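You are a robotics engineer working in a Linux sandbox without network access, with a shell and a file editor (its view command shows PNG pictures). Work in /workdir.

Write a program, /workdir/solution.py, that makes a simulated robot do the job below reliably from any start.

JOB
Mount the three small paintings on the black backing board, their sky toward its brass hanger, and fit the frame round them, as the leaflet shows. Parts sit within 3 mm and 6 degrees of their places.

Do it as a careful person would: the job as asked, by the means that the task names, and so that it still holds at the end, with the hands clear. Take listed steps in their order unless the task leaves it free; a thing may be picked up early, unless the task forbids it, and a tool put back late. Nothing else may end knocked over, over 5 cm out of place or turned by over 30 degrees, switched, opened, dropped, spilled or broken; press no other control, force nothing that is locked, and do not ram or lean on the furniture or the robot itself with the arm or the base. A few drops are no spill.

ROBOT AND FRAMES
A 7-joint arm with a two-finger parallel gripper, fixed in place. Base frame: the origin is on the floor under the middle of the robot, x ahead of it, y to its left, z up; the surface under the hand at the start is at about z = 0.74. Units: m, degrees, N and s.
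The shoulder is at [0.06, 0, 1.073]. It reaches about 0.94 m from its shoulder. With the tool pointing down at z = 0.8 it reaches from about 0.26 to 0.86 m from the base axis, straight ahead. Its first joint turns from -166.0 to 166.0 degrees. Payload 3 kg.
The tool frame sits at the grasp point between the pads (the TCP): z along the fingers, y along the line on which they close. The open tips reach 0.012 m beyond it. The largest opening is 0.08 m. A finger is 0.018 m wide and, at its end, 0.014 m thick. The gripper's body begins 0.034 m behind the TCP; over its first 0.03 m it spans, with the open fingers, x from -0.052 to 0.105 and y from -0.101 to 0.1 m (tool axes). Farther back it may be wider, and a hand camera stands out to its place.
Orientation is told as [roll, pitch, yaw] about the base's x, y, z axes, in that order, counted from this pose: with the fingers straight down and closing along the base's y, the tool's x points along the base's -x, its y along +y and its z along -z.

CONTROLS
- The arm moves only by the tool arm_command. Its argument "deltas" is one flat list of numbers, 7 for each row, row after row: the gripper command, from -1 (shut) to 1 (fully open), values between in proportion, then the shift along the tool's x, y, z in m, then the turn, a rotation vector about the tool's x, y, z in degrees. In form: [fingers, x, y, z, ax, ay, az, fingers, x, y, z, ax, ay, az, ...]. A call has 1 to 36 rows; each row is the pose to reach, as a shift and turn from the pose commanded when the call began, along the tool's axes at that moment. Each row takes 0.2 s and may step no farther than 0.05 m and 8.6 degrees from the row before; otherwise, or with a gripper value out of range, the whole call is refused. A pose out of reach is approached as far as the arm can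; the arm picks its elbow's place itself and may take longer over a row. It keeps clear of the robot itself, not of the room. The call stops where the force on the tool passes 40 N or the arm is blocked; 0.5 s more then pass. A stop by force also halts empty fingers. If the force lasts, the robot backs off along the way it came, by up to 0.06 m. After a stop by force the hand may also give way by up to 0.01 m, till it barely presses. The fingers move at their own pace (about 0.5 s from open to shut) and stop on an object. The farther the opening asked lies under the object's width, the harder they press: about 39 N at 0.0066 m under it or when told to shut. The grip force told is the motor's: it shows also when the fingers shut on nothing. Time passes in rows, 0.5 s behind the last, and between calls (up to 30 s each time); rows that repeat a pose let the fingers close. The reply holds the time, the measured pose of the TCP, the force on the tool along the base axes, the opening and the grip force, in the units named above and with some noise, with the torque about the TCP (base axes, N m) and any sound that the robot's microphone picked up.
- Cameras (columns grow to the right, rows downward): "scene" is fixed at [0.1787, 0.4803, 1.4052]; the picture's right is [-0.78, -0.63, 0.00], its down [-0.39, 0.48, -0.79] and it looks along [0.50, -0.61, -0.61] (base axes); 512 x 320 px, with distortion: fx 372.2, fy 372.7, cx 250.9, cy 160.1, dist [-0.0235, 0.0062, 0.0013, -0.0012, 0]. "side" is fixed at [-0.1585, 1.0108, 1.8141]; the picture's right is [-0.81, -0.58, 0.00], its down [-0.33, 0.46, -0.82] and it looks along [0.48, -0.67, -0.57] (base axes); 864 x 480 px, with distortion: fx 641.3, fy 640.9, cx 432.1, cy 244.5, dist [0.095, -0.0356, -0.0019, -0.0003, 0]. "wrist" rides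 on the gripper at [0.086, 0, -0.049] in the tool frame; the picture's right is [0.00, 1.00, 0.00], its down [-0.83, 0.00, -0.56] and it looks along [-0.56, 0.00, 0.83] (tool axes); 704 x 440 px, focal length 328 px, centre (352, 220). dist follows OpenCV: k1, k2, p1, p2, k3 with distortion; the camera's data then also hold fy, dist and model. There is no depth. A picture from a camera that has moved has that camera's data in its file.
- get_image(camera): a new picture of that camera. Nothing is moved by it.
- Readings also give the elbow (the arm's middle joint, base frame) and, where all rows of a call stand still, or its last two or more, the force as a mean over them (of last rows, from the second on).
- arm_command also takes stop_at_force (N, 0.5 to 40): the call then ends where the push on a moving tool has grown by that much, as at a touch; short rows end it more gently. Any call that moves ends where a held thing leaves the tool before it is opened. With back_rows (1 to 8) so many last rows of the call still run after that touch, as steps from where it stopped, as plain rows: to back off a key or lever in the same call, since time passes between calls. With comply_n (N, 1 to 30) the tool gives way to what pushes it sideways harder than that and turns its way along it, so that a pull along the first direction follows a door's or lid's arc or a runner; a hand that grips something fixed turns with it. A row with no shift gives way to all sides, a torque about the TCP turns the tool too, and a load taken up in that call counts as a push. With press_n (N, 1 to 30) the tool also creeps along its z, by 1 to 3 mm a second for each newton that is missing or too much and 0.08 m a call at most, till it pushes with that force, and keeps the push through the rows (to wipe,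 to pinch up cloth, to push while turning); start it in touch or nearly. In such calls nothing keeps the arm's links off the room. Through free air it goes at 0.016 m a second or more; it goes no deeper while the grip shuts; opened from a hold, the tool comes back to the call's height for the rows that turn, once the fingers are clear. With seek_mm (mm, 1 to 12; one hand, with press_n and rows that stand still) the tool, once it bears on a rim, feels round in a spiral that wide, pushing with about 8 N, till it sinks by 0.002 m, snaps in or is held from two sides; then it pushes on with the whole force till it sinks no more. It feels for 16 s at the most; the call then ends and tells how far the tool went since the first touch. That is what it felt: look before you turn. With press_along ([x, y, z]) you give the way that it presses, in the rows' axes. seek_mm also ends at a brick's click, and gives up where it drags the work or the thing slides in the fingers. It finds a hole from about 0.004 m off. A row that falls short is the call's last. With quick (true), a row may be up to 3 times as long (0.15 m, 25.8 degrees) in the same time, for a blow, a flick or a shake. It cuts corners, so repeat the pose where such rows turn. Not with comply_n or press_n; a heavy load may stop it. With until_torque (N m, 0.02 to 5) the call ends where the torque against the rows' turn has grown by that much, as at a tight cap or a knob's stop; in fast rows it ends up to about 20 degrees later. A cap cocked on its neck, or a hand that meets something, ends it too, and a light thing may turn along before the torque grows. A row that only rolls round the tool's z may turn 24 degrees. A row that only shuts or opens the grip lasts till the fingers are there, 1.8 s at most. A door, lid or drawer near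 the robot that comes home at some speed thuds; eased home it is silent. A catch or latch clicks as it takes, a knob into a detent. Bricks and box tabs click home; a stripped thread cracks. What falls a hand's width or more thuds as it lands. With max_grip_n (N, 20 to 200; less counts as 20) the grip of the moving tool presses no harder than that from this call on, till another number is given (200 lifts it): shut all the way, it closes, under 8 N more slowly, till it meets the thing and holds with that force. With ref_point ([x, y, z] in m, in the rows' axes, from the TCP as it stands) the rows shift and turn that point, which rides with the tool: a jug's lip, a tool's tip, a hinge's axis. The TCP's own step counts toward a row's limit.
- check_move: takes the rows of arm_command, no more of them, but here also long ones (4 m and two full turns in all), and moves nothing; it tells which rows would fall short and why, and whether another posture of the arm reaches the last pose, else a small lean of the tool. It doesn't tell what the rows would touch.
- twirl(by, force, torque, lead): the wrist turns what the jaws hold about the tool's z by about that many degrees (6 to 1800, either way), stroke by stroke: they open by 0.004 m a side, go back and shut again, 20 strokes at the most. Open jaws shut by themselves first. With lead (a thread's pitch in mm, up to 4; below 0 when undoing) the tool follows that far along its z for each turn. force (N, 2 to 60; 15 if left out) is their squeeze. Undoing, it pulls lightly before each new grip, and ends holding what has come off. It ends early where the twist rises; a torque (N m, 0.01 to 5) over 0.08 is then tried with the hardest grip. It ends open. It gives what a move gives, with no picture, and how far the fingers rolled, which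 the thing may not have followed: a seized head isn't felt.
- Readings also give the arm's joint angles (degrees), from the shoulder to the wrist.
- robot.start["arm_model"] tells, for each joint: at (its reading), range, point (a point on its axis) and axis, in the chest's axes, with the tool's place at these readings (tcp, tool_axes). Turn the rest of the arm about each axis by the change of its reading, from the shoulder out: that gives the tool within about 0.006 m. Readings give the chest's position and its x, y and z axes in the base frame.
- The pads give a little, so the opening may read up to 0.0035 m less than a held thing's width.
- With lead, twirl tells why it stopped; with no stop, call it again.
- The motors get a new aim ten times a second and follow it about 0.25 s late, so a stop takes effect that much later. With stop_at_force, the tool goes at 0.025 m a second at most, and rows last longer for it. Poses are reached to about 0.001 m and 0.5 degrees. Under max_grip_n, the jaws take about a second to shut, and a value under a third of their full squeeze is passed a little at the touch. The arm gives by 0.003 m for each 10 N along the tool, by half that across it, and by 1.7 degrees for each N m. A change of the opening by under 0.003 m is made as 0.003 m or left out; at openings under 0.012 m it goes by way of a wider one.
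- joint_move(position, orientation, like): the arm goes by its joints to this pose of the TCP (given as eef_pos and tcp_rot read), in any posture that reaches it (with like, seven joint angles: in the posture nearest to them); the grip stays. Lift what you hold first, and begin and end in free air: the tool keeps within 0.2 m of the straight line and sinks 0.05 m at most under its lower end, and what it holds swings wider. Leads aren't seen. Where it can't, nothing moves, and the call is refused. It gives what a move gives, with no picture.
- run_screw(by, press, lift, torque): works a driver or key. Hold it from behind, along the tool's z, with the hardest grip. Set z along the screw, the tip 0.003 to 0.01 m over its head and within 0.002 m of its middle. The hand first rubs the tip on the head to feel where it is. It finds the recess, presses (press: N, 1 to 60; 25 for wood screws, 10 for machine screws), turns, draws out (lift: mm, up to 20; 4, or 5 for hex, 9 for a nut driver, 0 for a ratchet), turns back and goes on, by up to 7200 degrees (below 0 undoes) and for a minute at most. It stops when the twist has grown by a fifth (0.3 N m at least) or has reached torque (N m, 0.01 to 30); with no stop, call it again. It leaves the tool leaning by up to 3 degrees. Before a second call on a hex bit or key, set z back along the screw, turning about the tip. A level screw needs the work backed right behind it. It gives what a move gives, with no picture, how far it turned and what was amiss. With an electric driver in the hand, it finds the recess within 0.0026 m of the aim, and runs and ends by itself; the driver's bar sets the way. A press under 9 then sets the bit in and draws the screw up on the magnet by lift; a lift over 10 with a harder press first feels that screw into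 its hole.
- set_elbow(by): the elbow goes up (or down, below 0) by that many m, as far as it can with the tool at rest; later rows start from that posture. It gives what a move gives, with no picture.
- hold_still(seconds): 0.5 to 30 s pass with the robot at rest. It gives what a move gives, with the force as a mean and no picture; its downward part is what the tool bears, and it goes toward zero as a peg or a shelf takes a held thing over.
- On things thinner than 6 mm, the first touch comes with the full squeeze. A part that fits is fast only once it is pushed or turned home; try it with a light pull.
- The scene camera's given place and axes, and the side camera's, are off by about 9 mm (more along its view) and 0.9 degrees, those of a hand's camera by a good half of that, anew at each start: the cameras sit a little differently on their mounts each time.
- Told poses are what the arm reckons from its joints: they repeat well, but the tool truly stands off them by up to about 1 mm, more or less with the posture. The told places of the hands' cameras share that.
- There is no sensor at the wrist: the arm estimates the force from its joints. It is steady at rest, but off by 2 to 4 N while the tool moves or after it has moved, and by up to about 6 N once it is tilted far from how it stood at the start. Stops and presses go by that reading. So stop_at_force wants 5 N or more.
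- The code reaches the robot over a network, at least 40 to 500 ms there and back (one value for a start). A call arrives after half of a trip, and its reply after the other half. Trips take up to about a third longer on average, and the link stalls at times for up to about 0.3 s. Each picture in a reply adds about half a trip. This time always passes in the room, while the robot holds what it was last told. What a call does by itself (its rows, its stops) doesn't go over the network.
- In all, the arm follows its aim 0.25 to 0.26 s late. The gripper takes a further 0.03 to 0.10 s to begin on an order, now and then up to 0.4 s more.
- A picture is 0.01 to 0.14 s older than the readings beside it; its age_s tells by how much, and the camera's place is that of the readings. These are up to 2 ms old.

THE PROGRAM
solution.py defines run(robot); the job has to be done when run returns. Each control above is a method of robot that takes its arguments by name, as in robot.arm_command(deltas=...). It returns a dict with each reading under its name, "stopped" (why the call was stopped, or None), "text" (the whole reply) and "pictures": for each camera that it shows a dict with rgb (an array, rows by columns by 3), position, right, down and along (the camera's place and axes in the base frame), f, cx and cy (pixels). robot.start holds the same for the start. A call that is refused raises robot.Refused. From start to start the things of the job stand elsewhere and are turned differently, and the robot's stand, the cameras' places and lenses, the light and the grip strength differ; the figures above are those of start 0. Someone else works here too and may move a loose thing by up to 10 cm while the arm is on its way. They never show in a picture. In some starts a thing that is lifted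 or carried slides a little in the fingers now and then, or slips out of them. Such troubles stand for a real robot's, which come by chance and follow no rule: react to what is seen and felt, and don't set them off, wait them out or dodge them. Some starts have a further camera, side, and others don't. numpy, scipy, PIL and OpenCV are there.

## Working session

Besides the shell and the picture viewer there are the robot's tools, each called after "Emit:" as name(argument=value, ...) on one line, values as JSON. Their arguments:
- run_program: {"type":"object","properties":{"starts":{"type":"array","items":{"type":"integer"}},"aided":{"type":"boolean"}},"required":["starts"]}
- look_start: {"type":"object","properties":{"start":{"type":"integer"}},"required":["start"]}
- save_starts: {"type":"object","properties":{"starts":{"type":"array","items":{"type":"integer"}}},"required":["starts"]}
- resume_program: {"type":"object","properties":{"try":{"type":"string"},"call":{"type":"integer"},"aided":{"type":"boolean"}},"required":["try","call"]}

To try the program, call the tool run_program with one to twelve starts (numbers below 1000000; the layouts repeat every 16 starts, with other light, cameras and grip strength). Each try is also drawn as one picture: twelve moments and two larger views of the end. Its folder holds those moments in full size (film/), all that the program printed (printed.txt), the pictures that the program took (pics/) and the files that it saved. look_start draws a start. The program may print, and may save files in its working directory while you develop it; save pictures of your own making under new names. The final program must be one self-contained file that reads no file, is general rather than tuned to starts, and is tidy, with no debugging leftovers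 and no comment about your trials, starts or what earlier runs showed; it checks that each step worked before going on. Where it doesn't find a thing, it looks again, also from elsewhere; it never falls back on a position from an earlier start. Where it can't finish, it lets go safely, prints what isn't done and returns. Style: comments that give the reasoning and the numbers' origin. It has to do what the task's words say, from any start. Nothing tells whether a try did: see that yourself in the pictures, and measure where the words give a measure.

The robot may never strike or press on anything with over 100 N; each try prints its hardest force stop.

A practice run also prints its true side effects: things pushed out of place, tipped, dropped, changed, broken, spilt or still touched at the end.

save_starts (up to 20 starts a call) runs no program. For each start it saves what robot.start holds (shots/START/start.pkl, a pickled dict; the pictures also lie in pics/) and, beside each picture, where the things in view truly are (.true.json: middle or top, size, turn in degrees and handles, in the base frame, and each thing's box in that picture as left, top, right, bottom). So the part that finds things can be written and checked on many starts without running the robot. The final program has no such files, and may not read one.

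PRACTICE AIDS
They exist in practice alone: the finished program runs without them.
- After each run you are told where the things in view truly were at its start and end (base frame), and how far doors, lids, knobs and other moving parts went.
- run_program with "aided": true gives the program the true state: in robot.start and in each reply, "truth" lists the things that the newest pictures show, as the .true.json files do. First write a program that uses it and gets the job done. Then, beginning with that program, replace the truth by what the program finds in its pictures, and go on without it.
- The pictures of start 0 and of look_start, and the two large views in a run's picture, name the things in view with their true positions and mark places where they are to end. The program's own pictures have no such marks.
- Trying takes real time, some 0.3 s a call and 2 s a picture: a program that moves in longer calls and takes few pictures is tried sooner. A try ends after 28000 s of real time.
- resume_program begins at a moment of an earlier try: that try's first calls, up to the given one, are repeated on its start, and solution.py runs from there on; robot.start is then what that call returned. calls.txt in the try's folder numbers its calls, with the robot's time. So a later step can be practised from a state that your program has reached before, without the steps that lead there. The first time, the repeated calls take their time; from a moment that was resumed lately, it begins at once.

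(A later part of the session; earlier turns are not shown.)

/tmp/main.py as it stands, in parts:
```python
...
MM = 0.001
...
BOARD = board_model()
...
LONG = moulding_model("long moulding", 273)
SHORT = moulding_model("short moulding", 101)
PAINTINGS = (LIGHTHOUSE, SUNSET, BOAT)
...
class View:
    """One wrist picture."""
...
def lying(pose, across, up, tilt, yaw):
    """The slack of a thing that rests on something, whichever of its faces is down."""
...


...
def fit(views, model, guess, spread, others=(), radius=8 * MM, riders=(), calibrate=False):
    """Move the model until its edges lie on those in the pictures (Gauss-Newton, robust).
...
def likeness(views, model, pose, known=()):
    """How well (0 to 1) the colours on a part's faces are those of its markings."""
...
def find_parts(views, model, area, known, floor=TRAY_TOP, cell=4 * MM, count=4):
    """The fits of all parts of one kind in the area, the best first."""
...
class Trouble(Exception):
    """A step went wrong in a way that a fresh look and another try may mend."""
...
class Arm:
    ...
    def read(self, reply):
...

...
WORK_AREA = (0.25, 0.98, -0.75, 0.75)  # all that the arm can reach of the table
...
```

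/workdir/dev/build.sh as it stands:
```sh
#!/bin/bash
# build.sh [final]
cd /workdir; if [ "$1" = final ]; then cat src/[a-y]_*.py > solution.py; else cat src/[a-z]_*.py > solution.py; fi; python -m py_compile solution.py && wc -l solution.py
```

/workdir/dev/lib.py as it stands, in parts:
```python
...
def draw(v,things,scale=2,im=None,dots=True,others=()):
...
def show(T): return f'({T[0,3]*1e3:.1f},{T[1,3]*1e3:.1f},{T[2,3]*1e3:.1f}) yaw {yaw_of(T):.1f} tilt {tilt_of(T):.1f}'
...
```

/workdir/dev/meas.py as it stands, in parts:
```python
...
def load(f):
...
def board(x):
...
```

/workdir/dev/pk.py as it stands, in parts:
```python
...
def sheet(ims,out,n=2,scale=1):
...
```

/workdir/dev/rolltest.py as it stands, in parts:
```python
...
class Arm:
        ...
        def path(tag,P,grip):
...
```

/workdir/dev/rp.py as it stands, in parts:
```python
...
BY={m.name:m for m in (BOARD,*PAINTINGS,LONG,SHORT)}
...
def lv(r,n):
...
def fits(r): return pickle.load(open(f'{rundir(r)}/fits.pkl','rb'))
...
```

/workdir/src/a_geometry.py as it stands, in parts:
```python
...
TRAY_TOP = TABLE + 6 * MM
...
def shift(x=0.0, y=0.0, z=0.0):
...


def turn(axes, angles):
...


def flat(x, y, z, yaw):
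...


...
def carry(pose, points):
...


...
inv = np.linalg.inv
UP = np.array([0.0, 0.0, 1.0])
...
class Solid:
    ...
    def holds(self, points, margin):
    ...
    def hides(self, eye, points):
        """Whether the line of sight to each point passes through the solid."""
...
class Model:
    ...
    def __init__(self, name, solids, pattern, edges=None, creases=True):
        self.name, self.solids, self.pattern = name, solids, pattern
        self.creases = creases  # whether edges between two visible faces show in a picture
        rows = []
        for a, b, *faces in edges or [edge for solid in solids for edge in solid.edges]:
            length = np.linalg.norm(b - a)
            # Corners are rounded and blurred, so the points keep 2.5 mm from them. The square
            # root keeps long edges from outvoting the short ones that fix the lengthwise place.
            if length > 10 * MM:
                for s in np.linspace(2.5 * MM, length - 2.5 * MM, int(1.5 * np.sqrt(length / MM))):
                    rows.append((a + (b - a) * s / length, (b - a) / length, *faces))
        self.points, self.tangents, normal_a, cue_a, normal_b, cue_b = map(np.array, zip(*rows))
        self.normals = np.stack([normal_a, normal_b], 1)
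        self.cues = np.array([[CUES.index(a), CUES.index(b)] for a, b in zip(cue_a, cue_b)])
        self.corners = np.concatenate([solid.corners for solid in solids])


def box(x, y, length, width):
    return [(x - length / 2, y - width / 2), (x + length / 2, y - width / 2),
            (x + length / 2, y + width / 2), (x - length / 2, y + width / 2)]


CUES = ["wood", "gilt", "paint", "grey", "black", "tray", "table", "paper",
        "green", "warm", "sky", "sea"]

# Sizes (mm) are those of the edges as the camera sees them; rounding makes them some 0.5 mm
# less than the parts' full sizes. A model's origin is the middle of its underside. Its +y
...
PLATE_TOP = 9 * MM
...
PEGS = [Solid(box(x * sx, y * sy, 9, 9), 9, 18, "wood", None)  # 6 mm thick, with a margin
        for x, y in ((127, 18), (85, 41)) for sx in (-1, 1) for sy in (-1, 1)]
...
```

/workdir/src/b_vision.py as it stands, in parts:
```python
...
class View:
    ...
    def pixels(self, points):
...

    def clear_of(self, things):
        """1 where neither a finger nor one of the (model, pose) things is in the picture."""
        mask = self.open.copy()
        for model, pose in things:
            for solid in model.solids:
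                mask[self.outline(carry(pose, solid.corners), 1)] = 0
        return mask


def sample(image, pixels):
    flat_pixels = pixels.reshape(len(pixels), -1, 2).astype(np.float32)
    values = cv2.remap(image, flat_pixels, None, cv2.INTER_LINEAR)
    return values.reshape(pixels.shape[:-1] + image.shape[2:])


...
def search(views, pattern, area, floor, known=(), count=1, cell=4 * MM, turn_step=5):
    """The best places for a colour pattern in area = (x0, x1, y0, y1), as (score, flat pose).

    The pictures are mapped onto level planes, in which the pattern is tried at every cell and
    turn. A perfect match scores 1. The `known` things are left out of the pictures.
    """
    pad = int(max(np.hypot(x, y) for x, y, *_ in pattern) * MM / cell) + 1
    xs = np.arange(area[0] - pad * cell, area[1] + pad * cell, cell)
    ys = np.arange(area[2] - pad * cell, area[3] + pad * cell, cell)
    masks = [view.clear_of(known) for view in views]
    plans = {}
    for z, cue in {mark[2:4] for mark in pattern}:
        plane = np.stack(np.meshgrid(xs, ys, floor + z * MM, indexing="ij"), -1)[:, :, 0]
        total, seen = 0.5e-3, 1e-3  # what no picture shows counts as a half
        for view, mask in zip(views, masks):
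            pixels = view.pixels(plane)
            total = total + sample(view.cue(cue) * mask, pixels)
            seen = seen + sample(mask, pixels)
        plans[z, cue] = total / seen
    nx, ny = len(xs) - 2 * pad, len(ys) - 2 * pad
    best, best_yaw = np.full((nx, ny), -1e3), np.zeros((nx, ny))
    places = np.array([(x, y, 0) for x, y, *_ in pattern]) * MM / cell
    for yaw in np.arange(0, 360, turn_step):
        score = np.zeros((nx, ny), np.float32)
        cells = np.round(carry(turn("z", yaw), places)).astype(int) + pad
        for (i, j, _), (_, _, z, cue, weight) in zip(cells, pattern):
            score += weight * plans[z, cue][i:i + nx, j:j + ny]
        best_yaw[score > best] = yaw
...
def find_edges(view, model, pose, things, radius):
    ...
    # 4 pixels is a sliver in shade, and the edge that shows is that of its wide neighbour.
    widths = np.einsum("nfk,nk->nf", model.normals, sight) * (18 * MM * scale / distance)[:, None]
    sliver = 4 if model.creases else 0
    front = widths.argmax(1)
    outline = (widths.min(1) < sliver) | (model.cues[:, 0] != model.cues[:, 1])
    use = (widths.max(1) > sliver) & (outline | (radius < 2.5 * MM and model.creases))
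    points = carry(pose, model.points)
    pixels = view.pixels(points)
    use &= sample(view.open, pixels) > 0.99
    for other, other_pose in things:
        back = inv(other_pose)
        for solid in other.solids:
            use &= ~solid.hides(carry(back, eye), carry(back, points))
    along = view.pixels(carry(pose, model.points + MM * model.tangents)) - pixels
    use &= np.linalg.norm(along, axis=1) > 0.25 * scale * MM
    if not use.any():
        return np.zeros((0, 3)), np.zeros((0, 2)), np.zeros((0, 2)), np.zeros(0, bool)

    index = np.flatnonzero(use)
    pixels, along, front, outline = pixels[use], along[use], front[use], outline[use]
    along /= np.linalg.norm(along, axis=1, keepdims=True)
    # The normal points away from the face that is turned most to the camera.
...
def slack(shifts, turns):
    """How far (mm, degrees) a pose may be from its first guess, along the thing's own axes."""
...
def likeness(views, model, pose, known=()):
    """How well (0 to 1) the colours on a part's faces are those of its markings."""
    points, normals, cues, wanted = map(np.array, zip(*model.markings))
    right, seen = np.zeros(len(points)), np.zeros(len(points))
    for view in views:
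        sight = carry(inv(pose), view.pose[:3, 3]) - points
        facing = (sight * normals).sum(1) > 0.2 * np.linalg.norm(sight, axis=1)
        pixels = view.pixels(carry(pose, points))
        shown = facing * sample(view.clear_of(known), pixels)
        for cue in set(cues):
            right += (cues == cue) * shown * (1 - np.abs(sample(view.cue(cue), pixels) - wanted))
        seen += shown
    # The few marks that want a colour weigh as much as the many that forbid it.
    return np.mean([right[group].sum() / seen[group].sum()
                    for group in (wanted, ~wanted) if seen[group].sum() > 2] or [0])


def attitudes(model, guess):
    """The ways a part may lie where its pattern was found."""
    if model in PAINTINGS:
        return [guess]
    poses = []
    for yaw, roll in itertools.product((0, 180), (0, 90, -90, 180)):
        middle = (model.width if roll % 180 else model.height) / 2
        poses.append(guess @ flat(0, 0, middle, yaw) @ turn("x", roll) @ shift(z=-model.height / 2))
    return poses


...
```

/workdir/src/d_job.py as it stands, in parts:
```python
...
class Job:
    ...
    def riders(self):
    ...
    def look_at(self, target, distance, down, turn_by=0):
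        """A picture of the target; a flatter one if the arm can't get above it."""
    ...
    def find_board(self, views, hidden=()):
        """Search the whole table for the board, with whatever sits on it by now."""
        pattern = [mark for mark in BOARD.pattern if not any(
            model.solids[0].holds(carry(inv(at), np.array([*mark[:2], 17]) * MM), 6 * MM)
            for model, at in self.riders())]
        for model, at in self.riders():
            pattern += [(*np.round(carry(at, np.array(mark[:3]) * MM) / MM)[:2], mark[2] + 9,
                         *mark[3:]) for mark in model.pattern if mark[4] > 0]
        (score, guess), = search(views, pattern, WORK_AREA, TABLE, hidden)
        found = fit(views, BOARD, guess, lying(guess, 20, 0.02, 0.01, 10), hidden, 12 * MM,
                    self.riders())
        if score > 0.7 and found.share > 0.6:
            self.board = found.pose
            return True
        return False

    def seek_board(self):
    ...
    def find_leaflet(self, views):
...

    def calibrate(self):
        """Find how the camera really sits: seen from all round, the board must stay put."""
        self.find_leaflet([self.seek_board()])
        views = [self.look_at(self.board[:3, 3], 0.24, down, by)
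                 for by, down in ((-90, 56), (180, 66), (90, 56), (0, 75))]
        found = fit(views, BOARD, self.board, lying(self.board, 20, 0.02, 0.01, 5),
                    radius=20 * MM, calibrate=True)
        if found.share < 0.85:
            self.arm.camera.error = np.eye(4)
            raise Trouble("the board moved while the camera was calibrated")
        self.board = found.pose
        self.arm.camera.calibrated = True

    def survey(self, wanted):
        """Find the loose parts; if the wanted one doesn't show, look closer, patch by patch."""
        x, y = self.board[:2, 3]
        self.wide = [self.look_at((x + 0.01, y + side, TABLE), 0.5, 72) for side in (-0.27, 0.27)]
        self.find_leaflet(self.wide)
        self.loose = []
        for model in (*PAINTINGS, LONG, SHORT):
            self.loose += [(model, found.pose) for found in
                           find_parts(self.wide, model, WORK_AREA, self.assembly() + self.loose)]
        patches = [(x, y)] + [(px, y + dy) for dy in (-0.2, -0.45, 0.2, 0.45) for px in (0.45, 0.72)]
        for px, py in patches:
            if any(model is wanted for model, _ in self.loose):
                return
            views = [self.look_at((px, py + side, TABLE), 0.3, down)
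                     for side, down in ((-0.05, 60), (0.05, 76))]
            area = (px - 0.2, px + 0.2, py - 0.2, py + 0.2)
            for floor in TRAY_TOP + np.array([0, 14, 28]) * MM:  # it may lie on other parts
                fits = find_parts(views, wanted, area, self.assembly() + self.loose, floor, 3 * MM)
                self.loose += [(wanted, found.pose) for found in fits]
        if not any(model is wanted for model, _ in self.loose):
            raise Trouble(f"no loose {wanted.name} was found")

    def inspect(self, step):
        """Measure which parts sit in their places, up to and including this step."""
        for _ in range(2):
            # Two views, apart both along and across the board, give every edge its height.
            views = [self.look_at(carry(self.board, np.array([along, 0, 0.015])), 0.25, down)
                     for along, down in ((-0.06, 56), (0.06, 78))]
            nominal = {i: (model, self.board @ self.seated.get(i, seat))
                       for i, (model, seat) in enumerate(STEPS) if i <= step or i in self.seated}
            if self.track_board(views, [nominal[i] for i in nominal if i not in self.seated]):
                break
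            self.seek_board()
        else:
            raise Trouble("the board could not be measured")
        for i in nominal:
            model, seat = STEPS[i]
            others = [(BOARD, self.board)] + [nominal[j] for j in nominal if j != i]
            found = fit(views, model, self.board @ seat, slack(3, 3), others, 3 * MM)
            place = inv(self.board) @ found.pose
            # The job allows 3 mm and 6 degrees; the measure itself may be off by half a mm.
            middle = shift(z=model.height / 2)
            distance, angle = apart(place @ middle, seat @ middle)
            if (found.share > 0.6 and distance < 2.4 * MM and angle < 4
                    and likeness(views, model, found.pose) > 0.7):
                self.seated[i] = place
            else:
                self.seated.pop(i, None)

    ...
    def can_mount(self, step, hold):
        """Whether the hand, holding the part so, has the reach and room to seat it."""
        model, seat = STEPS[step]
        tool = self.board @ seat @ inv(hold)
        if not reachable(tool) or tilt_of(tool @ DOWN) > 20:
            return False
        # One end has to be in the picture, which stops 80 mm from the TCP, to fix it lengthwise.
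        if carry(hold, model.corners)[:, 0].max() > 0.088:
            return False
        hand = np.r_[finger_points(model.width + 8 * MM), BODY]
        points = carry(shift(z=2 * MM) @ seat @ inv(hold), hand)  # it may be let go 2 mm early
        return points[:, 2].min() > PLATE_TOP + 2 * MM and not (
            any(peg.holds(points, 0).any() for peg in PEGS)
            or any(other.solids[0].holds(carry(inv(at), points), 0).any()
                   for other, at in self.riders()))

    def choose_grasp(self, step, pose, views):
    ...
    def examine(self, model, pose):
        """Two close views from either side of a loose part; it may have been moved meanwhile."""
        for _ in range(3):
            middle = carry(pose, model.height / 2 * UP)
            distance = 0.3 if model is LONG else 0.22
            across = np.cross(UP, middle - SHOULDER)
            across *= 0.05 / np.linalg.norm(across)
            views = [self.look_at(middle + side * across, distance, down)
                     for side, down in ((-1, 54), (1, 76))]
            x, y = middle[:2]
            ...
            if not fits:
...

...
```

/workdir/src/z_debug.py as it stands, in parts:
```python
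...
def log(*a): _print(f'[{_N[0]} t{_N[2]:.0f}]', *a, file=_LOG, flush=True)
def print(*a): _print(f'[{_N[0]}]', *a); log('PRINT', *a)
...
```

```bash
cd /workdir && grep -v '  arm ' runs/014_start32/log.txt | grep -v 'fit#' | cut -c1-150 | sed -n 14,200p | grep -v measure_hold | head -90
```

```text
[40 t78] > inspect 0
[44 t85] < inspect 0:[ 0.5  0.9 -0.2] [-0.1  0.9  0.5]
[44 t85] > do_step 1
[45 t86] > examine sunset painting
[49 t92] PRINT Setback: the sunset painting is not where it was.
[50 t93] > inspect 1
[54 t99] < inspect 0:[0.9 0.9 0.6] [0.3 0.3 0.3]
[54 t99] > do_step 1
[54 t99] > survey sunset painting
[58 t107] < survey sunset(722.8,198.6,747.5) y-93.6 t2.3; sailin(608.3,171.9,752.4) y143.3 t1.3; long m(647.1,-343.8,745.2) y1.5 t0.4; long m(635.7,88
[59 t111] > examine sunset painting
[63 t116] PRINT Setback: the sunset painting is not where it was.
[64 t118] > inspect 1
[68 t123] < inspect 0:[ 0.6  0.8 -0. ] [-0.3  0.5  0.4]
[68 t123] > do_step 1
[68 t123] > survey sunset painting
[72 t131] < survey sunset(723.1,198.6,747.1) y-93.4 t2.9; sailin(608.5,171.9,752.2) y143.3 t1.4; long m(635.8,87.8,746.9) y1.3 t2.7; long m(647.1,-343
[73 t135] > examine sunset painting
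[77 t140] > take 1
[77 t140] > choose_grasp 1
[78 t140] < choose_grasp cost 1.1 [ 0.   0.  15.5] [  0.   0. 180.] gap 0.056
[80 t144] PRINT Setback: the sunset painting has been moved.
[81 t146] > inspect 1
[85 t152] < inspect 
[85 t152] > do_step 0
[85 t152] > survey lighthouse painting
[125 t214] PRINT Setback: no loose lighthouse painting was found.
[126 t216] > inspect 0
[130 t222] < inspect 0:[ 0.4  1.  -0.2] [-0.1  0.7  0.4]
[130 t222] > do_step 1
[130 t222] > survey sunset painting
[134 t230] < survey sunset(723.4,168.4,746.5) y-94.4 t2.7; sailin(608.7,172.0,752.0) y143.3 t1.5; long m(635.5,88.6,747.3) y1.4 t4.3; long m(647.3,-34
[135 t233] > examine sunset painting
[139 t238] > take 1
[139 t238] > choose_grasp 1
[140 t238] < choose_grasp cost 0.6 [12.   0.  15.5] [  0.   0. 180.] gap 0.062
[148 t251] > mount 1
[160 t267] > inspect 1
[164 t274] < inspect 0:[0.6 1.3 0.3] [0.9 0.4 0.1]
[164 t274] PRINT Setback: the sunset painting does not sit in its place.
[165 t276] > inspect 1
[169 t280] > seek_board
[175 t289] < inspect 0:[0.7 0.8 0.1] [ 0.2 -0.2 -0.1]; 1:[0.9 0.6 0.1] [ 0.2 -0.8 -0.2]
[175 t289] > do_step 2
[175 t289] > survey sailing boat painting
[179 t297] < survey sailin(608.7,171.9,752.5) y143.4 t1.5; long m(635.8,88.0,747.2) y1.4 t3.3; long m(647.5,-343.9,745.1) y1.5 t0.8; short (515.7,166.
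[180 t301] > examine sailing boat painting
[184 t306] > take 2
[184 t306] > choose_grasp 2
[184 t306] PRINT Setback: the sailing boat painting is out of reach.
[185 t307] > inspect 2
[189 t312] < inspect 0:[0.7 0.4 0.4] [-0.1 -0.1 -0. ]; 1:[0.8 0.5 0.2] [ 0.4 -0.6 -0.1]
[189 t312] > do_step 2
[189 t312] > survey sailing boat painting
[193 t320] < survey sailin(608.1,171.8,752.7) y143.7 t1.2; long m(647.1,-343.4,745.3) y1.5 t0.2; long m(635.7,88.2,747.1) y1.3 t3.6; short (515.1,166.
[194 t324] > examine sailing boat painting
[198 t329] > take 2
[198 t329] > choose_grasp 2
[199 t329] < choose_grasp cost 1.3 [-12.    0.   16.6] [ 0. -8.  0.] gap 0.062
[201 t335] PRINT Setback: the sailing boat painting has been moved.
[202 t336] > inspect 2
[206 t345] < inspect 0:[0.7 0.3 0.4] [-0.2 -0.1 -0. ]; 1:[0.8 0.4 0.2] [ 0.2 -0.6 -0. ]
[206 t345] > do_step 2
[206 t345] > survey sailing boat painting
[210 t353] < survey sailin(608.4,172.2,752.0) y143.4 t1.0; long m(635.6,88.6,746.9) y1.4 t4.1; long m(647.2,-343.5,745.1) y1.5 t0.3; short (515.3,166.
[211 t356] > examine sailing boat painting
[215 t361] > take 2
[215 t361] > choose_grasp 2
[216 t361] < choose_grasp cost 0.6 [-8.   0.  15.5] [0. 0. 0.] gap 0.062
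[218 t368] PRINT Setback: the sailing boat painting has been moved.
[221 t371] > inspect 2
[225 t380] < inspect 0:[0.7 0.4 0.2] [-0. -0. -0.]; 1:[0.8 0.4 0.1] [ 0.2 -0.6 -0.1]
[225 t380] > do_step 2
[225 t380] > survey sailing boat painting
[229 t388] < survey sailin(608.2,171.7,753.1) y143.5 t1.6; long m(647.5,-343.8,745.3) y1.5 t0.6; long m(637.8,87.0,747.3) y1.5 t3.9; short (515.1,166.
[230 t391] > examine sailing boat painting
[234 t396] > take 2
[234 t396] > choose_grasp 2
[235 t396] < choose_grasp cost 0.6 [-8.   0.  15.5] [0. 0. 0.] gap 0.062
[237 t402] PRINT Setback: the sailing boat painting has been moved.
[240 t406] > inspect 2
[244 t415] < inspect 0:[0.7 0.3 0.2] [-0.1 -0.  -0.1]; 1:[0.8 0.3 0.1] [ 0.2 -0.6  0. ]
[244 t415] > do_step 2
[244 t415] > survey sailing boat painting
[248 t423] < survey sailin(608.2,171.9,752.7) y143.5 t1.6; long m(635.3,89.0,747.6) y1.3 t5.4; long m(646.9,-343.4,745.4) y1.5 t0.2; short (515.0,166.
[249 t426] > examine sailing boat painting
[253 t431] > take 2
[253 t431] > choose_grasp 2
[254 t431] < choose_grasp cost 0.6 [-8.   0.  15.5] [0. 0. 0.] gap 0.062
[262 t445] > mount 2
```

```bash
cd /workdir && cat > /tmp/t2.py <<'E'
import sys; sys.path.insert(0,'/workdir/dev')
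from rp import *
import rp
F=fits('014')
V=[lv('014',n) for n in (3,5,8,10,12,14,16)]; c=V[0].camera; c.error=np.eye(4)
for v in V: v.camera=c
T=fit(V,BOARD,F[0]['pose'],lying(F[0]['pose'],20,.02,.01,5),radius=20*MM,calibrate=True).pose
def L(n):
    d=pickle.load(open(f'runs/014_start32/v{n:03d}.pkl','rb')); v=View(c,d['picture'],d['gap']); v.raw=d['picture']['rgb']; v.n=n; return v
known=[(BOARD,T)]
W=[L(14),L(16)]
loose=[]
for m in (*PAINTINGS,LONG,SHORT):
    for f in find_parts(W,m,WORK_AREA,known+loose):
        loose.append((m,f.pose)); print(m.name,round(f.share,2),show(f.pose),round(likeness(W,m,f.pose),2))
pairs=sorted({(tuple(f['views']),f['model']) for f in F if len(f['views'])==2 and f['radius']>0.011 and f['model']!='backing board'})
seen={}
for vs,m in pairs: seen.setdefault(vs,[]).append(m)
ims=[]
for vs,ms in seen.items():
    if len(ms)>1 or 85<vs[0]<126: continue
    m=BY[ms[0]]; V=[L(n) for n in vs]
    g=[f for f in F if tuple(f['views'])==vs][0]['guess']; x,y=g[:2,3]
    t=time.time(); r=find_parts(V,m,(x-.13,x+.13,y-.13,y+.13),known+[p for p in loose if p[0] is not m],cell=3*MM)
    print(vs,m.name,[(round(f.share,2),show(f.pose),round(likeness(V,m,f.pose),2)) for f in r],round(time.time()-t,1))
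    if r and vs[0] in (19,47,182,296): ims+=[draw(v,[(m,r[0].pose)],1,others=[p for p in loose if p[0] is not m]) for v in V]
sheet(ims,'/tmp/a.png',2,1)
E
python /tmp/t2.py
```

```text
lighthouse painting 0.91 (543.4,-488.7,748.6) yaw -50.2 tilt 1.9 0.98
sunset painting 0.83 (725.2,193.5,747.1) yaw -94.3 tilt 3.5 0.89
sailing boat painting 0.93 (610.0,169.7,752.1) yaw 142.0 tilt 1.5 0.99
long moulding 0.86 (635.0,-346.0,746.5) yaw 0.1 tilt 0.3 1.0
long moulding 0.78 (634.9,86.2,747.6) yaw -0.1 tilt 5.6 1.0
short moulding 0.98 (516.5,166.6,749.9) yaw 121.7 tilt 1.8 1.0
short moulding 0.85 (692.1,-458.0,743.7) yaw 0.4 tilt 2.8 0.99
(19, 21) lighthouse painting [(np.float64(0.93), '(544.2,-490.1,745.7) yaw -49.8 tilt 0.3', np.float64(0.99))] 0.1
(47, 49) sunset painting [(np.float64(0.89), '(725.5,193.8,745.5) yaw -95.9 tilt 0.3', np.float64(0.98))] 0.1
(61, 63) sunset painting [(np.float64(0.92), '(725.3,193.8,745.8) yaw -95.9 tilt 0.0', np.float64(0.98))] 0.1
(75, 77) sunset painting [(np.float64(0.91), '(725.7,193.9,745.6) yaw -95.9 tilt 0.2', np.float64(0.98))] 0.1
(137, 139) sunset painting [(np.float64(0.91), '(724.5,163.2,745.9) yaw -96.9 tilt 0.1', np.float64(0.98))] 0.1
(182, 184) sailing boat painting [(np.float64(0.91), '(611.7,171.0,746.6) yaw 141.7 tilt 1.0', np.float64(0.99))] 0.1
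(196, 198) sailing boat painting [(np.float64(0.89), '(611.9,170.9,746.4) yaw 141.6 tilt 1.4', np.float64(0.96))] 0.1
(213, 215) sailing boat painting [(np.float64(0.93), '(612.2,171.0,746.1) yaw 141.8 tilt 0.7', np.float64(0.99))] 0.1
(232, 234) sailing boat painting [(np.float64(0.88), '(611.9,171.0,746.1) yaw 141.6 tilt 1.3', np.float64(0.95))] 0.1
(251, 253) sailing boat painting [(np.float64(0.85), '(612.2,171.0,746.2) yaw 141.9 tilt 0.4', np.float64(0.98))] 0.1
(296, 298) long moulding [(np.float64(0.87), '(634.9,-346.0,746.4) yaw -0.0 tilt 0.3', np.float64(0.92))] 0.4
(310, 312) long moulding [(np.float64(0.87), '(634.9,-345.8,746.6) yaw -0.0 tilt 0.3', np.float64(0.92))] 0.4
(324, 326) long moulding [(np.float64(0.86), '(635.1,-345.7,746.7) yaw -0.0 tilt 0.4', np.float64(0.92))] 0.4
(338, 340) long moulding [(np.float64(0.87), '(635.1,-345.7,746.4) yaw -0.0 tilt 0.4', np.float64(0.92))] 0.4
(352, 354) long moulding [(np.float64(0.89), '(634.9,-345.8,746.9) yaw -0.1 tilt 0.1', np.float64(0.92))] 0.4
```

View /tmp/a.png

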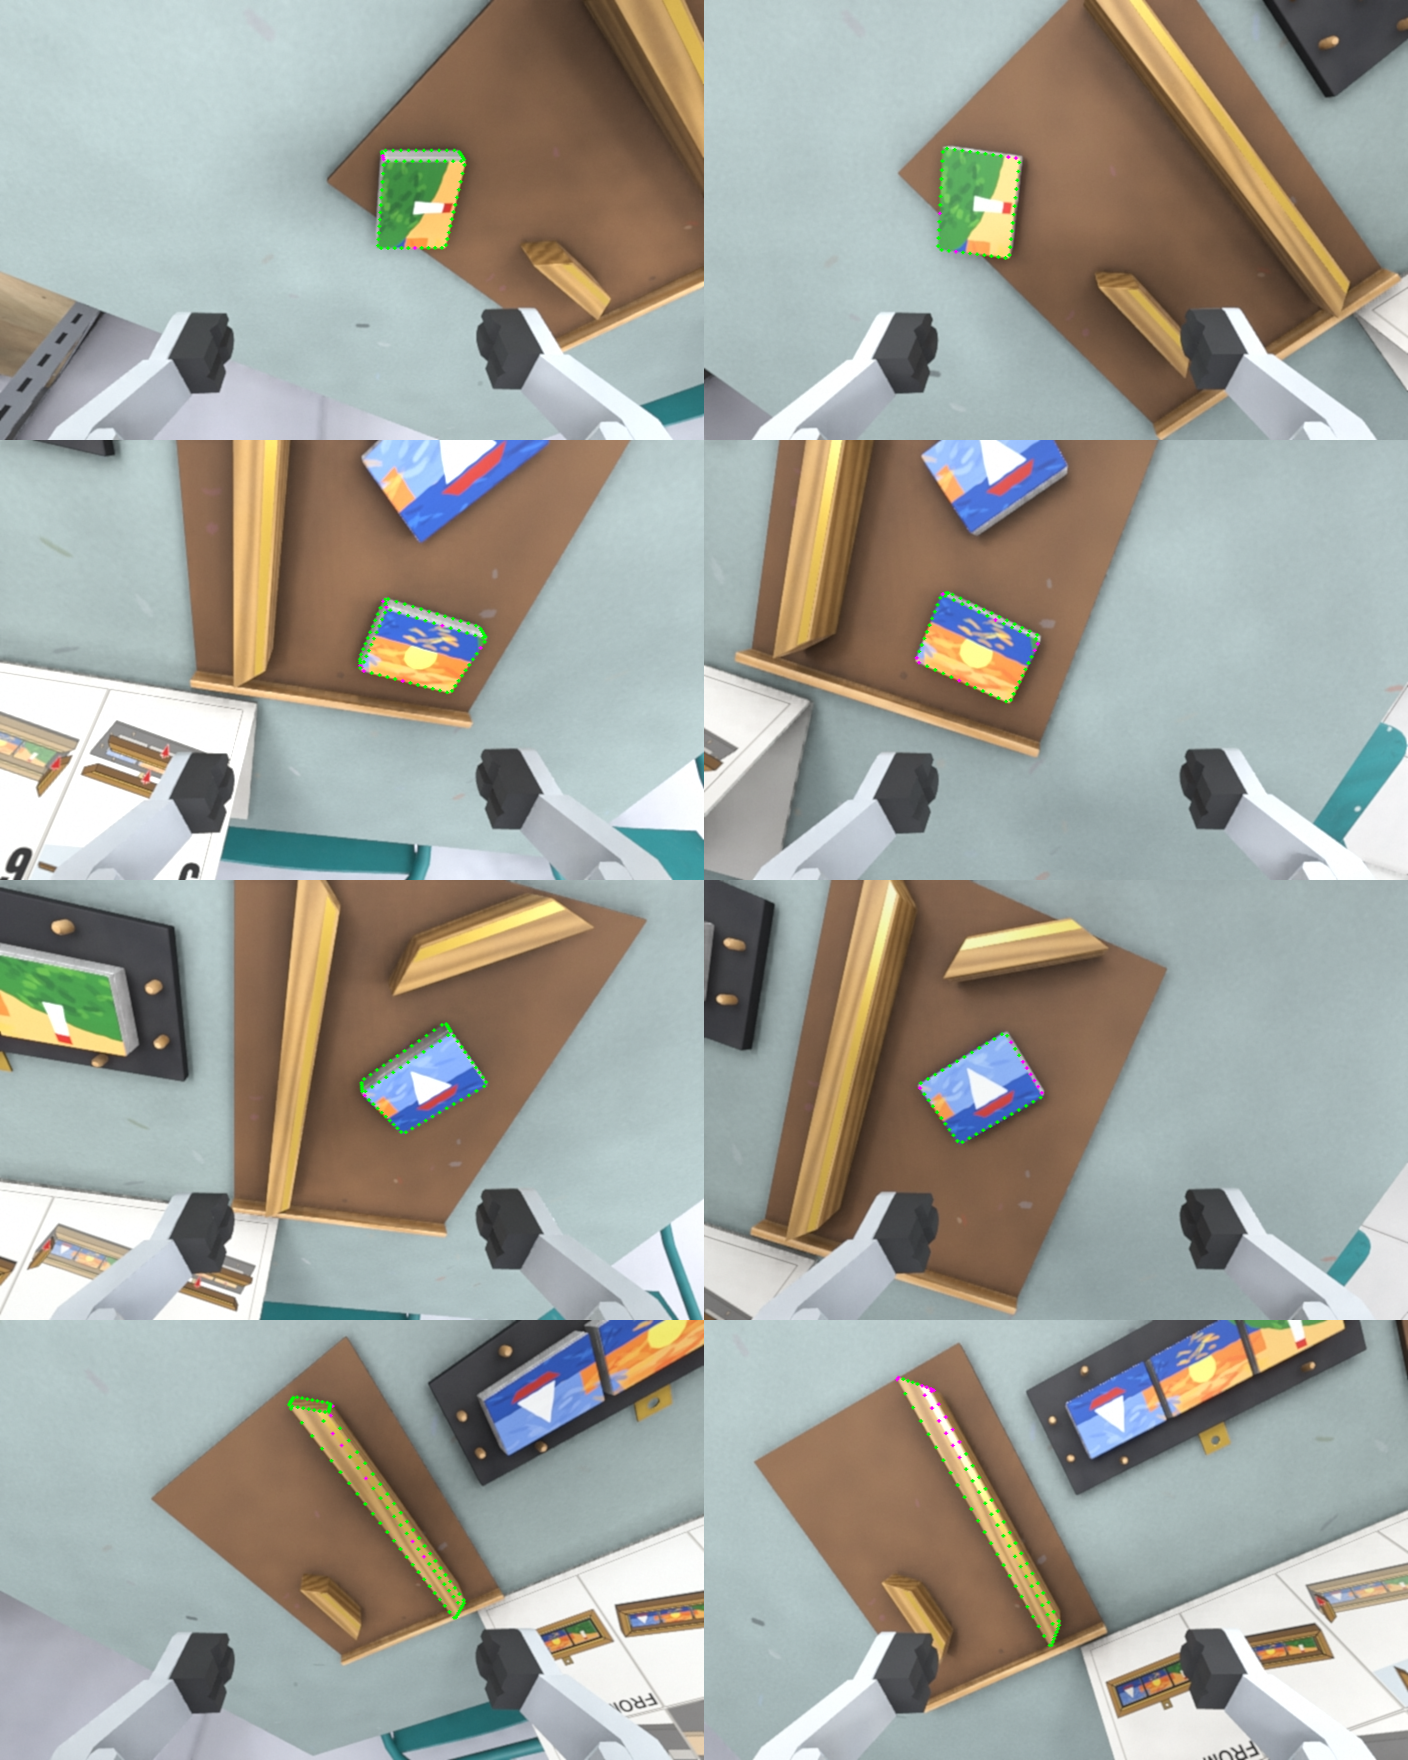

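```bash
cd /workdir && python - <<'E'
import re
p='src/b_vision.py'; s=open(p).read()
old=s[s.index('    def clear_of(self, things):'):s.index('def sample(image, pixels):')]
new='''    def shows(self, points, things=()):
        """Which points are in the picture, behind neither a finger nor a (model, pose) thing."""
        shown = sample(self.open, self.pixels(points)) > 0.99
        for model, pose in things:
            eye, local = carry(inv(pose), self.pose[:3, 3]), carry(inv(pose), points[shown])
            shown[shown] = ~np.any([solid.hides(eye, local) for solid in model.solids], axis=0)
        return shown


'''
s=s.replace(old,new)
old=s[s.index('    masks = [view.clear_of(known) for view in views]'):s.index('    nx, ny = len(xs)')]
new='''    plans = {}
    for z in {mark[2] for mark in pattern}:
        plane = np.stack(np.meshgrid(xs, ys, floor + z * MM, indexing="ij"), -1)[:, :, 0]
        # Taken 3 mm lower, so that known things whose tops lie in the plane are left out too.
        shown = [view.shows(plane - 3 * MM * UP, known) for view in views]
        for cue in {mark[3] for mark in pattern if mark[2] == z}:
            total = sum(mask * sample(view.cue(cue), view.pixels(plane))
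                        for view, mask in zip(views, shown))
            plans[z, cue] = (total + 0.005) / (sum(shown) + 0.01)  # unseen counts as a half
'''
s=s.replace(old,new)
old=s[s.index('    use &= sample(view.open, pixels) > 0.99'):s.index('    along = view.pixels(carry(pose, model.points + MM')]
s=s.replace(old,'    use &= view.shows(points, things)\n')
s=s.replace('shown = facing * sample(view.clear_of(known), pixels)','shown = facing & view.shows(carry(pose, points), known)')
old=s[s.index('def attitudes(model, guess):'):]
new='''def is_it(views, model, pose, known=()):
    """Whether the part at the pose is this one, the right way round, and no other painting."""
    rivals = [likeness(views, other, pose @ turn("z", yaw), known)
              for other in PAINTINGS for yaw in (0, 180) if model in PAINTINGS]
    return likeness(views, model, pose, known) >= max(rivals + [0.7])


def attitudes(model, guess):
    """The ways a part may lie where its pattern was found."""
    if model in PAINTINGS:
        return [guess]
    poses = []
    for yaw, roll in itertools.product((0, 180), (0, 90, -90, 180)):
        middle = (model.width if roll % 180 else model.height) / 2
        poses.append(guess @ flat(0, 0, middle, yaw) @ turn("x", roll) @ shift(z=-model.height / 2))
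    return poses


def find_parts(views, model, area, known, floor=TRAY_TOP, cell=4 * MM, count=5):
    """The fits of all parts of one kind in the area that are not yet known, the best first."""
    fits = []
    for score, guess in search(views, model.pattern, area, floor, known, count, cell):
        taken = list(known) + [(model, found.pose) for found in fits]
        if score < 0.55 or occupied(guess[:3, 3] + 10 * MM * UP, taken):
            continue
        tries = [fit(views, model, pose, lying(pose, 10, 4, 3, 8), known, 12 * MM)
                 for pose in attitudes(model, guess)]
        best = max(tries, key=lambda f: f.share + 0.5 * likeness(views, model, f.pose, known))
        best = fit(views, model, best.pose, slack(10, 8), known, 4 * MM)
        if (best.share > 0.6 and is_it(views, model, best.pose, known)
                and not occupied(model.middle(best.pose), taken)):
            fits.append(best)
    return sorted(fits, key=lambda found: -found.share)


'''
s=s.replace(old,new)
open(p,'w').write(s)

p='src/a_geometry.py'; s=open(p).read()
s=s.replace('''        self.corners = np.concatenate([solid.corners for solid in solids])

''','''        self.corners = np.concatenate([solid.corners for solid in solids])

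    def middle(self, pose):
        return carry(pose, self.corners.mean(0))


def occupied(points, things, margin=0.0):
    """Which points lie in the main solid of one of the (model, pose) things."""
    return np.any([model.solids[0].holds(carry(inv(pose), points), margin)
                   for model, pose in things], axis=0)

''')
open(p,'w').write(s)

p='src/d_job.py'; s=open(p).read()
old=s[s.index('    def calibrate(self):'):s.index('    def survey(self, wanted):')]
new='''    def calibrate(self):
        """Find how the camera really sits: seen from all round, the board must stay put.

        Views on one circle can't tell a turn of the camera from a turn of the board, so the far
        view is used as well, and the near ones aim beside the board's middle.
        """
        camera = self.arm.camera
        views = [self.seek_board()]
        self.find_leaflet(views)
        views += [self.look_at(self.board[:3, 3] + (0, side, 0), 0.25, down, by) for by, down, side
                  in ((-90, 56, -0.04), (180, 66, 0.04), (90, 56, -0.04), (0, 75, 0.04))]
        pose = self.board
        for radius in (20 * MM, 4 * MM):
            pose = fit(views, BOARD, pose, lying(pose, 20, 0.02, 0.01, 5), (), radius,
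                       calibrate=True).pose
        if min(fit([view], BOARD, pose, slack(0.01, 0.01), (), MM).share for view in views) < 0.7:
            camera.error = np.eye(4)
            raise Trouble("the board moved while the camera was calibrated")
        self.board, camera.calibrated = pose, True

'''
s=s.replace(old,new)
s=s.replace('''        pattern = [mark for mark in BOARD.pattern if not any(
            model.solids[0].holds(carry(inv(at), np.array([*mark[:2], 17]) * MM), 6 * MM)
            for model, at in self.riders())]
''','''        pattern = [mark for mark in BOARD.pattern
                   if not occupied(np.array([*mark[:2], 17]) * MM, self.riders(), 6 * MM)]
''')
s=s.replace('''        return points[:, 2].min() > PLATE_TOP + 2 * MM and not (
            any(peg.holds(points, 0).any() for peg in PEGS)
            or any(other.solids[0].holds(carry(inv(at), points), 0).any()
                   for other, at in self.riders()))
''','''        return not (points[:, 2].min() < PLATE_TOP + 2 * MM or occupied(points, self.riders()).any()
                    or any(peg.holds(points, 0).any() for peg in PEGS))
''')
s=s.replace('and likeness(views, model, found.pose) > 0.7):','and is_it(views, model, found.pose, others)):')
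s=s.replace('middle = carry(pose, model.height / 2 * UP)\n            distance','middle = model.middle(pose)\n            distance')
open(p,'w').write(s)
E
python /tmp/t2.py 2>&1 | cut -c1-200 && dev/build.sh
```

```text
lighthouse painting 0.91 (543.4,-488.7,748.6) yaw -50.2 tilt 1.9 0.98
sunset painting 0.83 (725.2,193.5,747.1) yaw -94.3 tilt 3.5 0.89
sailing boat painting 0.93 (610.0,169.7,752.1) yaw 142.0 tilt 1.5 0.99
long moulding 0.86 (635.0,-346.0,746.5) yaw 0.1 tilt 0.3 1.0
long moulding 0.78 (634.9,86.2,747.6) yaw -0.1 tilt 5.6 1.0
short moulding 0.98 (516.5,166.6,749.9) yaw 121.7 tilt 1.8 1.0
short moulding 0.85 (692.1,-458.0,743.7) yaw 0.4 tilt 2.8 0.99
(19, 21) lighthouse painting [(np.float64(0.93), '(544.2,-490.1,745.7) yaw -49.8 tilt 0.3', np.float64(0.99))] 0.1
(47, 49) sunset painting [(np.float64(0.89), '(725.5,193.8,745.5) yaw -95.9 tilt 0.3', np.float64(0.98))] 0.2
(61, 63) sunset painting [(np.float64(0.92), '(725.3,193.8,745.8) yaw -95.9 tilt 0.0', np.float64(0.98))] 0.2
(75, 77) sunset painting [(np.float64(0.91), '(725.7,193.9,745.6) yaw -95.9 tilt 0.2', np.float64(0.98))] 0.2
(137, 139) sunset painting [(np.float64(0.91), '(724.5,163.2,745.9) yaw -96.9 tilt 0.1', np.float64(0.98))] 0.2
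(182, 184) sailing boat painting [(np.float64(0.91), '(611.7,171.0,746.6) yaw 141.7 tilt 1.0', np.float64(0.99))] 0.2
(196, 198) sailing boat painting [(np.float64(0.89), '(611.9,170.9,746.4) yaw 141.6 tilt 1.4', np.float64(0.96))] 0.1
(213, 215) sailing boat painting [(np.float64(0.93), '(612.2,171.0,746.1) yaw 141.8 tilt 0.7', np.float64(0.99))] 0.2
(232, 234) sailing boat painting [(np.float64(0.88), '(611.9,171.0,746.1) yaw 141.6 tilt 1.3', np.float64(0.95))] 0.1
(251, 253) sailing boat painting [(np.float64(0.85), '(612.2,171.0,746.2) yaw 141.9 tilt 0.4', np.float64(0.98))] 0.1
(296, 298) long moulding [(np.float64(0.87), '(634.9,-346.0,746.4) yaw -0.0 tilt 0.3', np.float64(0.92))] 0.5
(310, 312) long moulding [(np.float64(0.87), '(634.9,-345.8,746.6) yaw -0.0 tilt 0.3', np.float64(0.92))] 0.5
(324, 326) long moulding [(np.float64(0.86), '(635.1,-345.7,746.7) yaw -0.0 tilt 0.4', np.float64(0.92))] 0.5
(338, 340) long moulding [(np.float64(0.87), '(635.1,-345.7,746.4) yaw -0.0 tilt 0.4', np.float64(0.92))] 0.5
(352, 354) long moulding [(np.float64(0.89), '(634.9,-345.8,746.9) yaw -0.1 tilt 0.1', np.float64(0.92))] 0.5
1191 solution.py
```

Emit:
run_program(starts=[33,34,35,36])

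```text
start 33: the program ran to its end; ended at 1900 s after 1020 calls; force stops 0; side effects: none; picture: runs/015_start33/film.png
truly, at the start (base frame, m): backing board middle [0.601, -0.144, 0.749], turned -90.0 degrees; lighthouse painting middle [0.588, -0.428, 0.754], turned -120.0 degrees; sunset painting middle [0.725, 0.195, 0.754], turned -96.0 degrees; sailing boat painting middle [0.522, 0.234, 0.754], turned 153.0 degrees; long frame moulding middle [0.497, 0.064, 0.759], turned 168.0 degrees; long frame moulding middle [0.635, -0.345, 0.759], turned 0.0 degrees; short frame moulding middle [0.69, -0.455, 0.759], turned 0.0 degrees; short frame moulding middle [0.485, 0.16, 0.759], turned -1.0 degrees; moulding parts board middle [0.64, -0.41, 0.749], turned -90.0 degrees
truly, at the end (base frame, m): backing board middle [0.603, -0.142, 0.749], turned -89.0 degrees; lighthouse painting middle [0.59, -0.066, 0.757], turned -87.0 degrees; sunset painting middle [0.592, -0.142, 0.757], turned -89.0 degrees; sailing boat painting middle [0.593, -0.218, 0.757], turned -89.0 degrees; long frame moulding middle [0.375, 0.351, 0.75], turned -146.0 degrees; long frame moulding middle [0.633, -0.142, 0.762], turned 92.0 degrees; short frame moulding middle [0.69, -0.455, 0.759], turned 0.0 degrees; short frame moulding middle [0.485, 0.16, 0.759], turned 0.0 degrees; painting parts board middle [0.64, 0.15, 0.749], turned -90.0 degrees
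[31] Setback: the lighthouse painting slipped out of the fingers.
[397] Setback: the long moulding does not sit in its place.
[417] Setback: the fingers met something beside the sailing boat painting.
[439] Setback: the fingers met something beside the sailing boat painting.
[598] Setback: the long moulding does not sit in its place.
[800] Setback: the long moulding does not sit in its place.
[820] Setback: the fingers met something beside the sailing boat painting.
[883] Setback: the arm did not get through (out of reach).
[906] Setback: the fingers met something beside the sailing boat painting.
[928] Setback: the fingers met something beside the sailing boat painting.
[950] Setback: the fingers met something beside the sailing boat painting.
[972] Setback: the fingers met something beside the sailing boat painting.
[994] Setback: the fingers met something beside the sailing boat painting.
[1016] Setback: the fingers met something beside the sailing boat painting.
[1020] Not done: the sailing boat painting is not in its place.
[1020] Not done: the long moulding is not in its place.
[1020] Not done: the short moulding is not in its place.
[1020] Not done: the short moulding is not in its place.
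[1020] time 1900 cpu 247

start 34: the program ran to its end; ended at 391 s after 245 calls; force stops 0; side effects: none; picture: runs/015_start34/film.png
truly, at the start (base frame, m): backing board middle [0.61, -0.03, 0.749], turned -90.0 degrees; lighthouse painting middle [0.531, -0.341, 0.754], turned 153.0 degrees; sunset painting middle [0.704, 0.29, 0.754], turned -93.0 degrees; sailing boat painting middle [0.596, 0.239, 0.754], turned -164.0 degrees; long frame moulding middle [0.501, 0.146, 0.759], turned 0.0 degrees; long frame moulding middle [0.635, -0.245, 0.759], turned 0.0 degrees; short frame moulding middle [0.69, -0.355, 0.759], turned 0.0 degrees; short frame moulding middle [0.521, 0.32, 0.759], turned 31.0 degrees
truly, at the end (base frame, m): backing board middle [0.612, -0.028, 0.749], turned -90.0 degrees; lighthouse painting middle [0.6, 0.048, 0.757], turned -90.0 degrees; sunset painting middle [0.601, -0.027, 0.757], turned -90.0 degrees; sailing boat painting middle [0.601, -0.104, 0.757], turned -90.0 degrees; long frame moulding middle [0.56, -0.028, 0.762], turned -90.0 degrees; long frame moulding middle [0.642, -0.028, 0.762], turned 90.0 degrees; short frame moulding middle [0.601, -0.155, 0.762], turned 1.0 degrees; short frame moulding middle [0.6, 0.099, 0.762], turned -180.0 degrees; painting parts board middle [0.621, 0.24, 0.749], turned -87.0 degrees
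[245] Done: the paintings and the frame sit in their places.
[245] time 391 cpu 20

start 35: the program ran to its end; ended at 665 s after 378 calls; force stops 0; side effects: none; picture: runs/015_start35/film.png
truly, at the start (base frame, m): backing board middle [0.71, -0.08, 0.749], turned -90.0 degrees; lighthouse painting middle [0.625, -0.415, 0.754], turned 25.0 degrees; sunset painting middle [0.825, 0.245, 0.754], turned -96.0 degrees; sailing boat painting middle [0.704, 0.3, 0.754], turned 62.0 degrees; long frame moulding middle [0.735, 0.135, 0.759], turned 0.0 degrees; long frame moulding middle [0.735, -0.295, 0.759], turned 0.0 degrees; short frame moulding middle [0.79, -0.405, 0.759], turned 0.0 degrees; short frame moulding middle [0.648, 0.174, 0.759], turned 177.0 degrees
truly, at the end (base frame, m): backing board middle [0.711, -0.071, 0.749], turned -90.0 degrees; lighthouse painting middle [0.7, 0.006, 0.757], turned -91.0 degrees; sunset painting middle [0.701, -0.071, 0.757], turned -90.0 degrees; sailing boat painting middle [0.7, -0.146, 0.757], turned -90.0 degrees; long frame moulding middle [0.741, -0.07, 0.762], turned 90.0 degrees; long frame moulding middle [0.659, -0.07, 0.762], turned -90.0 degrees; short frame moulding middle [0.7, -0.197, 0.762], turned 0.0 degrees; short frame moulding middle [0.701, 0.057, 0.762], turned -180.0 degrees
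[91] Setback: the sunset painting does not sit in its place.
[265] Setback: the short moulding has been moved.
[378] Done: the paintings and the frame sit in their places.
[378] time 665 cpu 52

start 36: the program ran to its end; ended at 457 s after 251 calls; force stops 0; side effects: none; picture: runs/015_start36/film.png
truly, at the start (base frame, m): backing board middle [0.61, -0.13, 0.749], turned -90.0 degrees; lighthouse painting middle [0.582, -0.453, 0.754], turned -81.0 degrees; sunset painting middle [0.711, 0.185, 0.754], turned -97.0 degrees; sailing boat painting middle [0.621, 0.186, 0.754], turned 92.0 degrees; long frame moulding middle [0.62, 0.076, 0.759], turned -1.0 degrees; long frame moulding middle [0.635, -0.345, 0.759], turned 0.0 degrees; short frame moulding middle [0.69, -0.455, 0.759], turned 0.0 degrees; short frame moulding middle [0.541, 0.249, 0.759], turned -51.0 degrees
truly, at the end (base frame, m): backing board middle [0.609, -0.129, 0.749], turned -90.0 degrees; lighthouse painting middle [0.597, -0.054, 0.757], turned -90.0 degrees; sunset painting middle [0.599, -0.129, 0.757], turned -90.0 degrees; sailing boat painting middle [0.599, -0.206, 0.757], turned -89.0 degrees; long frame moulding middle [0.639, -0.129, 0.762], turned 91.0 degrees; long frame moulding middle [0.557, -0.13, 0.762], turned -90.0 degrees; short frame moulding middle [0.6, -0.256, 0.762], turned 0.0 degrees; short frame moulding middle [0.598, -0.003, 0.762], turned -179.0 degrees; painting parts board middle [0.626, 0.141, 0.749], turned -91.0 degrees
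[82] Setback: the sailing boat painting has been moved.
[251] Done: the paintings and the frame sit in their places.
[251] time 456 cpu 24
```

```bash
cd /workdir; cat > dev/lg.sh <<'E'
#!/bin/bash
# lg.sh RUN from to [all]
f=$(ls -d /workdir/runs/$1*|head -1)/log.txt
awk -v a=$2 -v b=$3 '{n=substr($1,2)+0; if(n>=a&&n<=b)print}' $f | grep -v '> measure_hold\|> choose_grasp' | if [ -z "$4" ]; then grep -v '  arm \|fit#'; else cat; fi | sed 's/elbow z [0-9.]*//; s/stop_at_force/sf/' | cut -c1-${W:-170}
E
chmod +x dev/lg.sh; dev/lg.sh 015_start33 0 260 | grep -v measure_hold | head -70
```

```text
[1 t1] > calibrate
[1 t1] > seek_board
[12 t33] < calibrate cam [ 3.4  0.3 -3.5] [ 0.5  0.2 -0.3] board (589.3,-143.0,740.0) y-89.9 t0.0 leaflet (809.4,-153.1,740.0) y-92.0 t0.0
[12 t33] > do_step 0
[12 t33] > survey lighthouse painting
[16 t42] < survey lighth(587.1,-426.0,747.1) y-120.8 t1.4; sunset(724.7,196.4,745.5) y-95.9 t0.6; sailin(521.2,235.5,746.5) y153.2 t0.9; long m(496.7,66.4,748.3) y168.5 t
[17 t46] > examine lighthouse painting
[21 t54] > take 0
[22 t54] < choose_grasp cost 0.7 [12.   0.  15.5] [  0.   0. 180.] gap 0.062
[30 t68] > mount 0
[31 t71] PRINT Setback: the lighthouse painting slipped out of the fingers.
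[34 t76] > inspect 0
[38 t82] < inspect 
[38 t82] > do_step 0
[38 t82] > survey lighthouse painting
[42 t90] < survey lighth(585.6,-189.6,756.2) y-100.9 t0.1; sunset(723.9,196.2,746.6) y-95.8 t0.7; sailin(520.9,235.1,747.1) y153.2 t0.4; long m(496.8,65.6,747.5) y168.6 t
[43 t95] > examine lighthouse painting
[47 t101] > take 0
[48 t101] < choose_grasp cost 0.5 [ 8.   0.  15.5] [  0.   0. 180.] gap 0.062
[56 t114] > mount 0
[70 t131] > inspect 0
[74 t138] < inspect 0:[-0.4 -0.5  0.5] [-0.   0.  -0.1]
[74 t138] > do_step 1
[75 t140] > examine sunset painting
[79 t146] > take 1
[80 t146] < choose_grasp cost 3.0 [ 8.   0.  15.5] [  0.   0. 180.] gap 0.056
[88 t158] > mount 1
[111 t187] > seek_board
[117 t203] > set_aside 1
[125 t221] > examine sunset painting
[129 t227] > take 1
[130 t227] < choose_grasp cost 0.0 [ 0.   0.  15.5] [  0.   0. 180.] gap 0.062
[138 t238] > mount 1
[150 t255] > inspect 1
[154 t263] < inspect 0:[-0.8  0.4 -0.6] [0.1 0.4 0.2]; 1:[-0.6 -0.2 -0. ] [0.  0.1 0.1]
[154 t263] > do_step 2
[155 t264] > examine sailing boat painting
[159 t270] > take 2
[160 t270] < choose_grasp cost 0.6 [-8.   0.  15.5] [0. 0. 0.] gap 0.062
[168 t284] > mount 2
[183 t312] > inspect 2
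[187 t319] < inspect 0:[-0.8  0.4 -0.7] [0.1 0.3 0.1]; 1:[-0.5  0.3 -0.6] [ 0.2 -0.   0.1]; 2:[-0.4 -1.1 -0. ] [-0.  -0.1 -0.5]
[187 t319] > do_step 3
[188 t321] > examine long moulding
[192 t325] > take 3
[193 t325] < choose_grasp cost 0.6 [-53.3   0.   29. ] [0. 0. 0.] gap 0.032
[201 t337] > mount 3
[218 t358] > seek_board
[226 t378] > inspect 3
[230 t385] < inspect 0:[-0.9  0.3 -0.6] [0.  0.3 0.1]; 1:[-0.6 -0.  -0.3] [0.1 0.2 0.1]; 2:[-0.9 -1.8  0.7] [-0.1  0.3 -0.2]; 3:[ 0.5  0.  -0.2] [ 0.6 -0.1  0. ]
[230 t385] > do_step 4
[231 t387] > examine long moulding
[235 t392] > take 4
[236 t392] < choose_grasp cost 0.8 [53.2  0.  29. ] [  0.   0. 180.] gap 0.032
[244 t404] > mount 4
[253 t418] > set_aside 4
```

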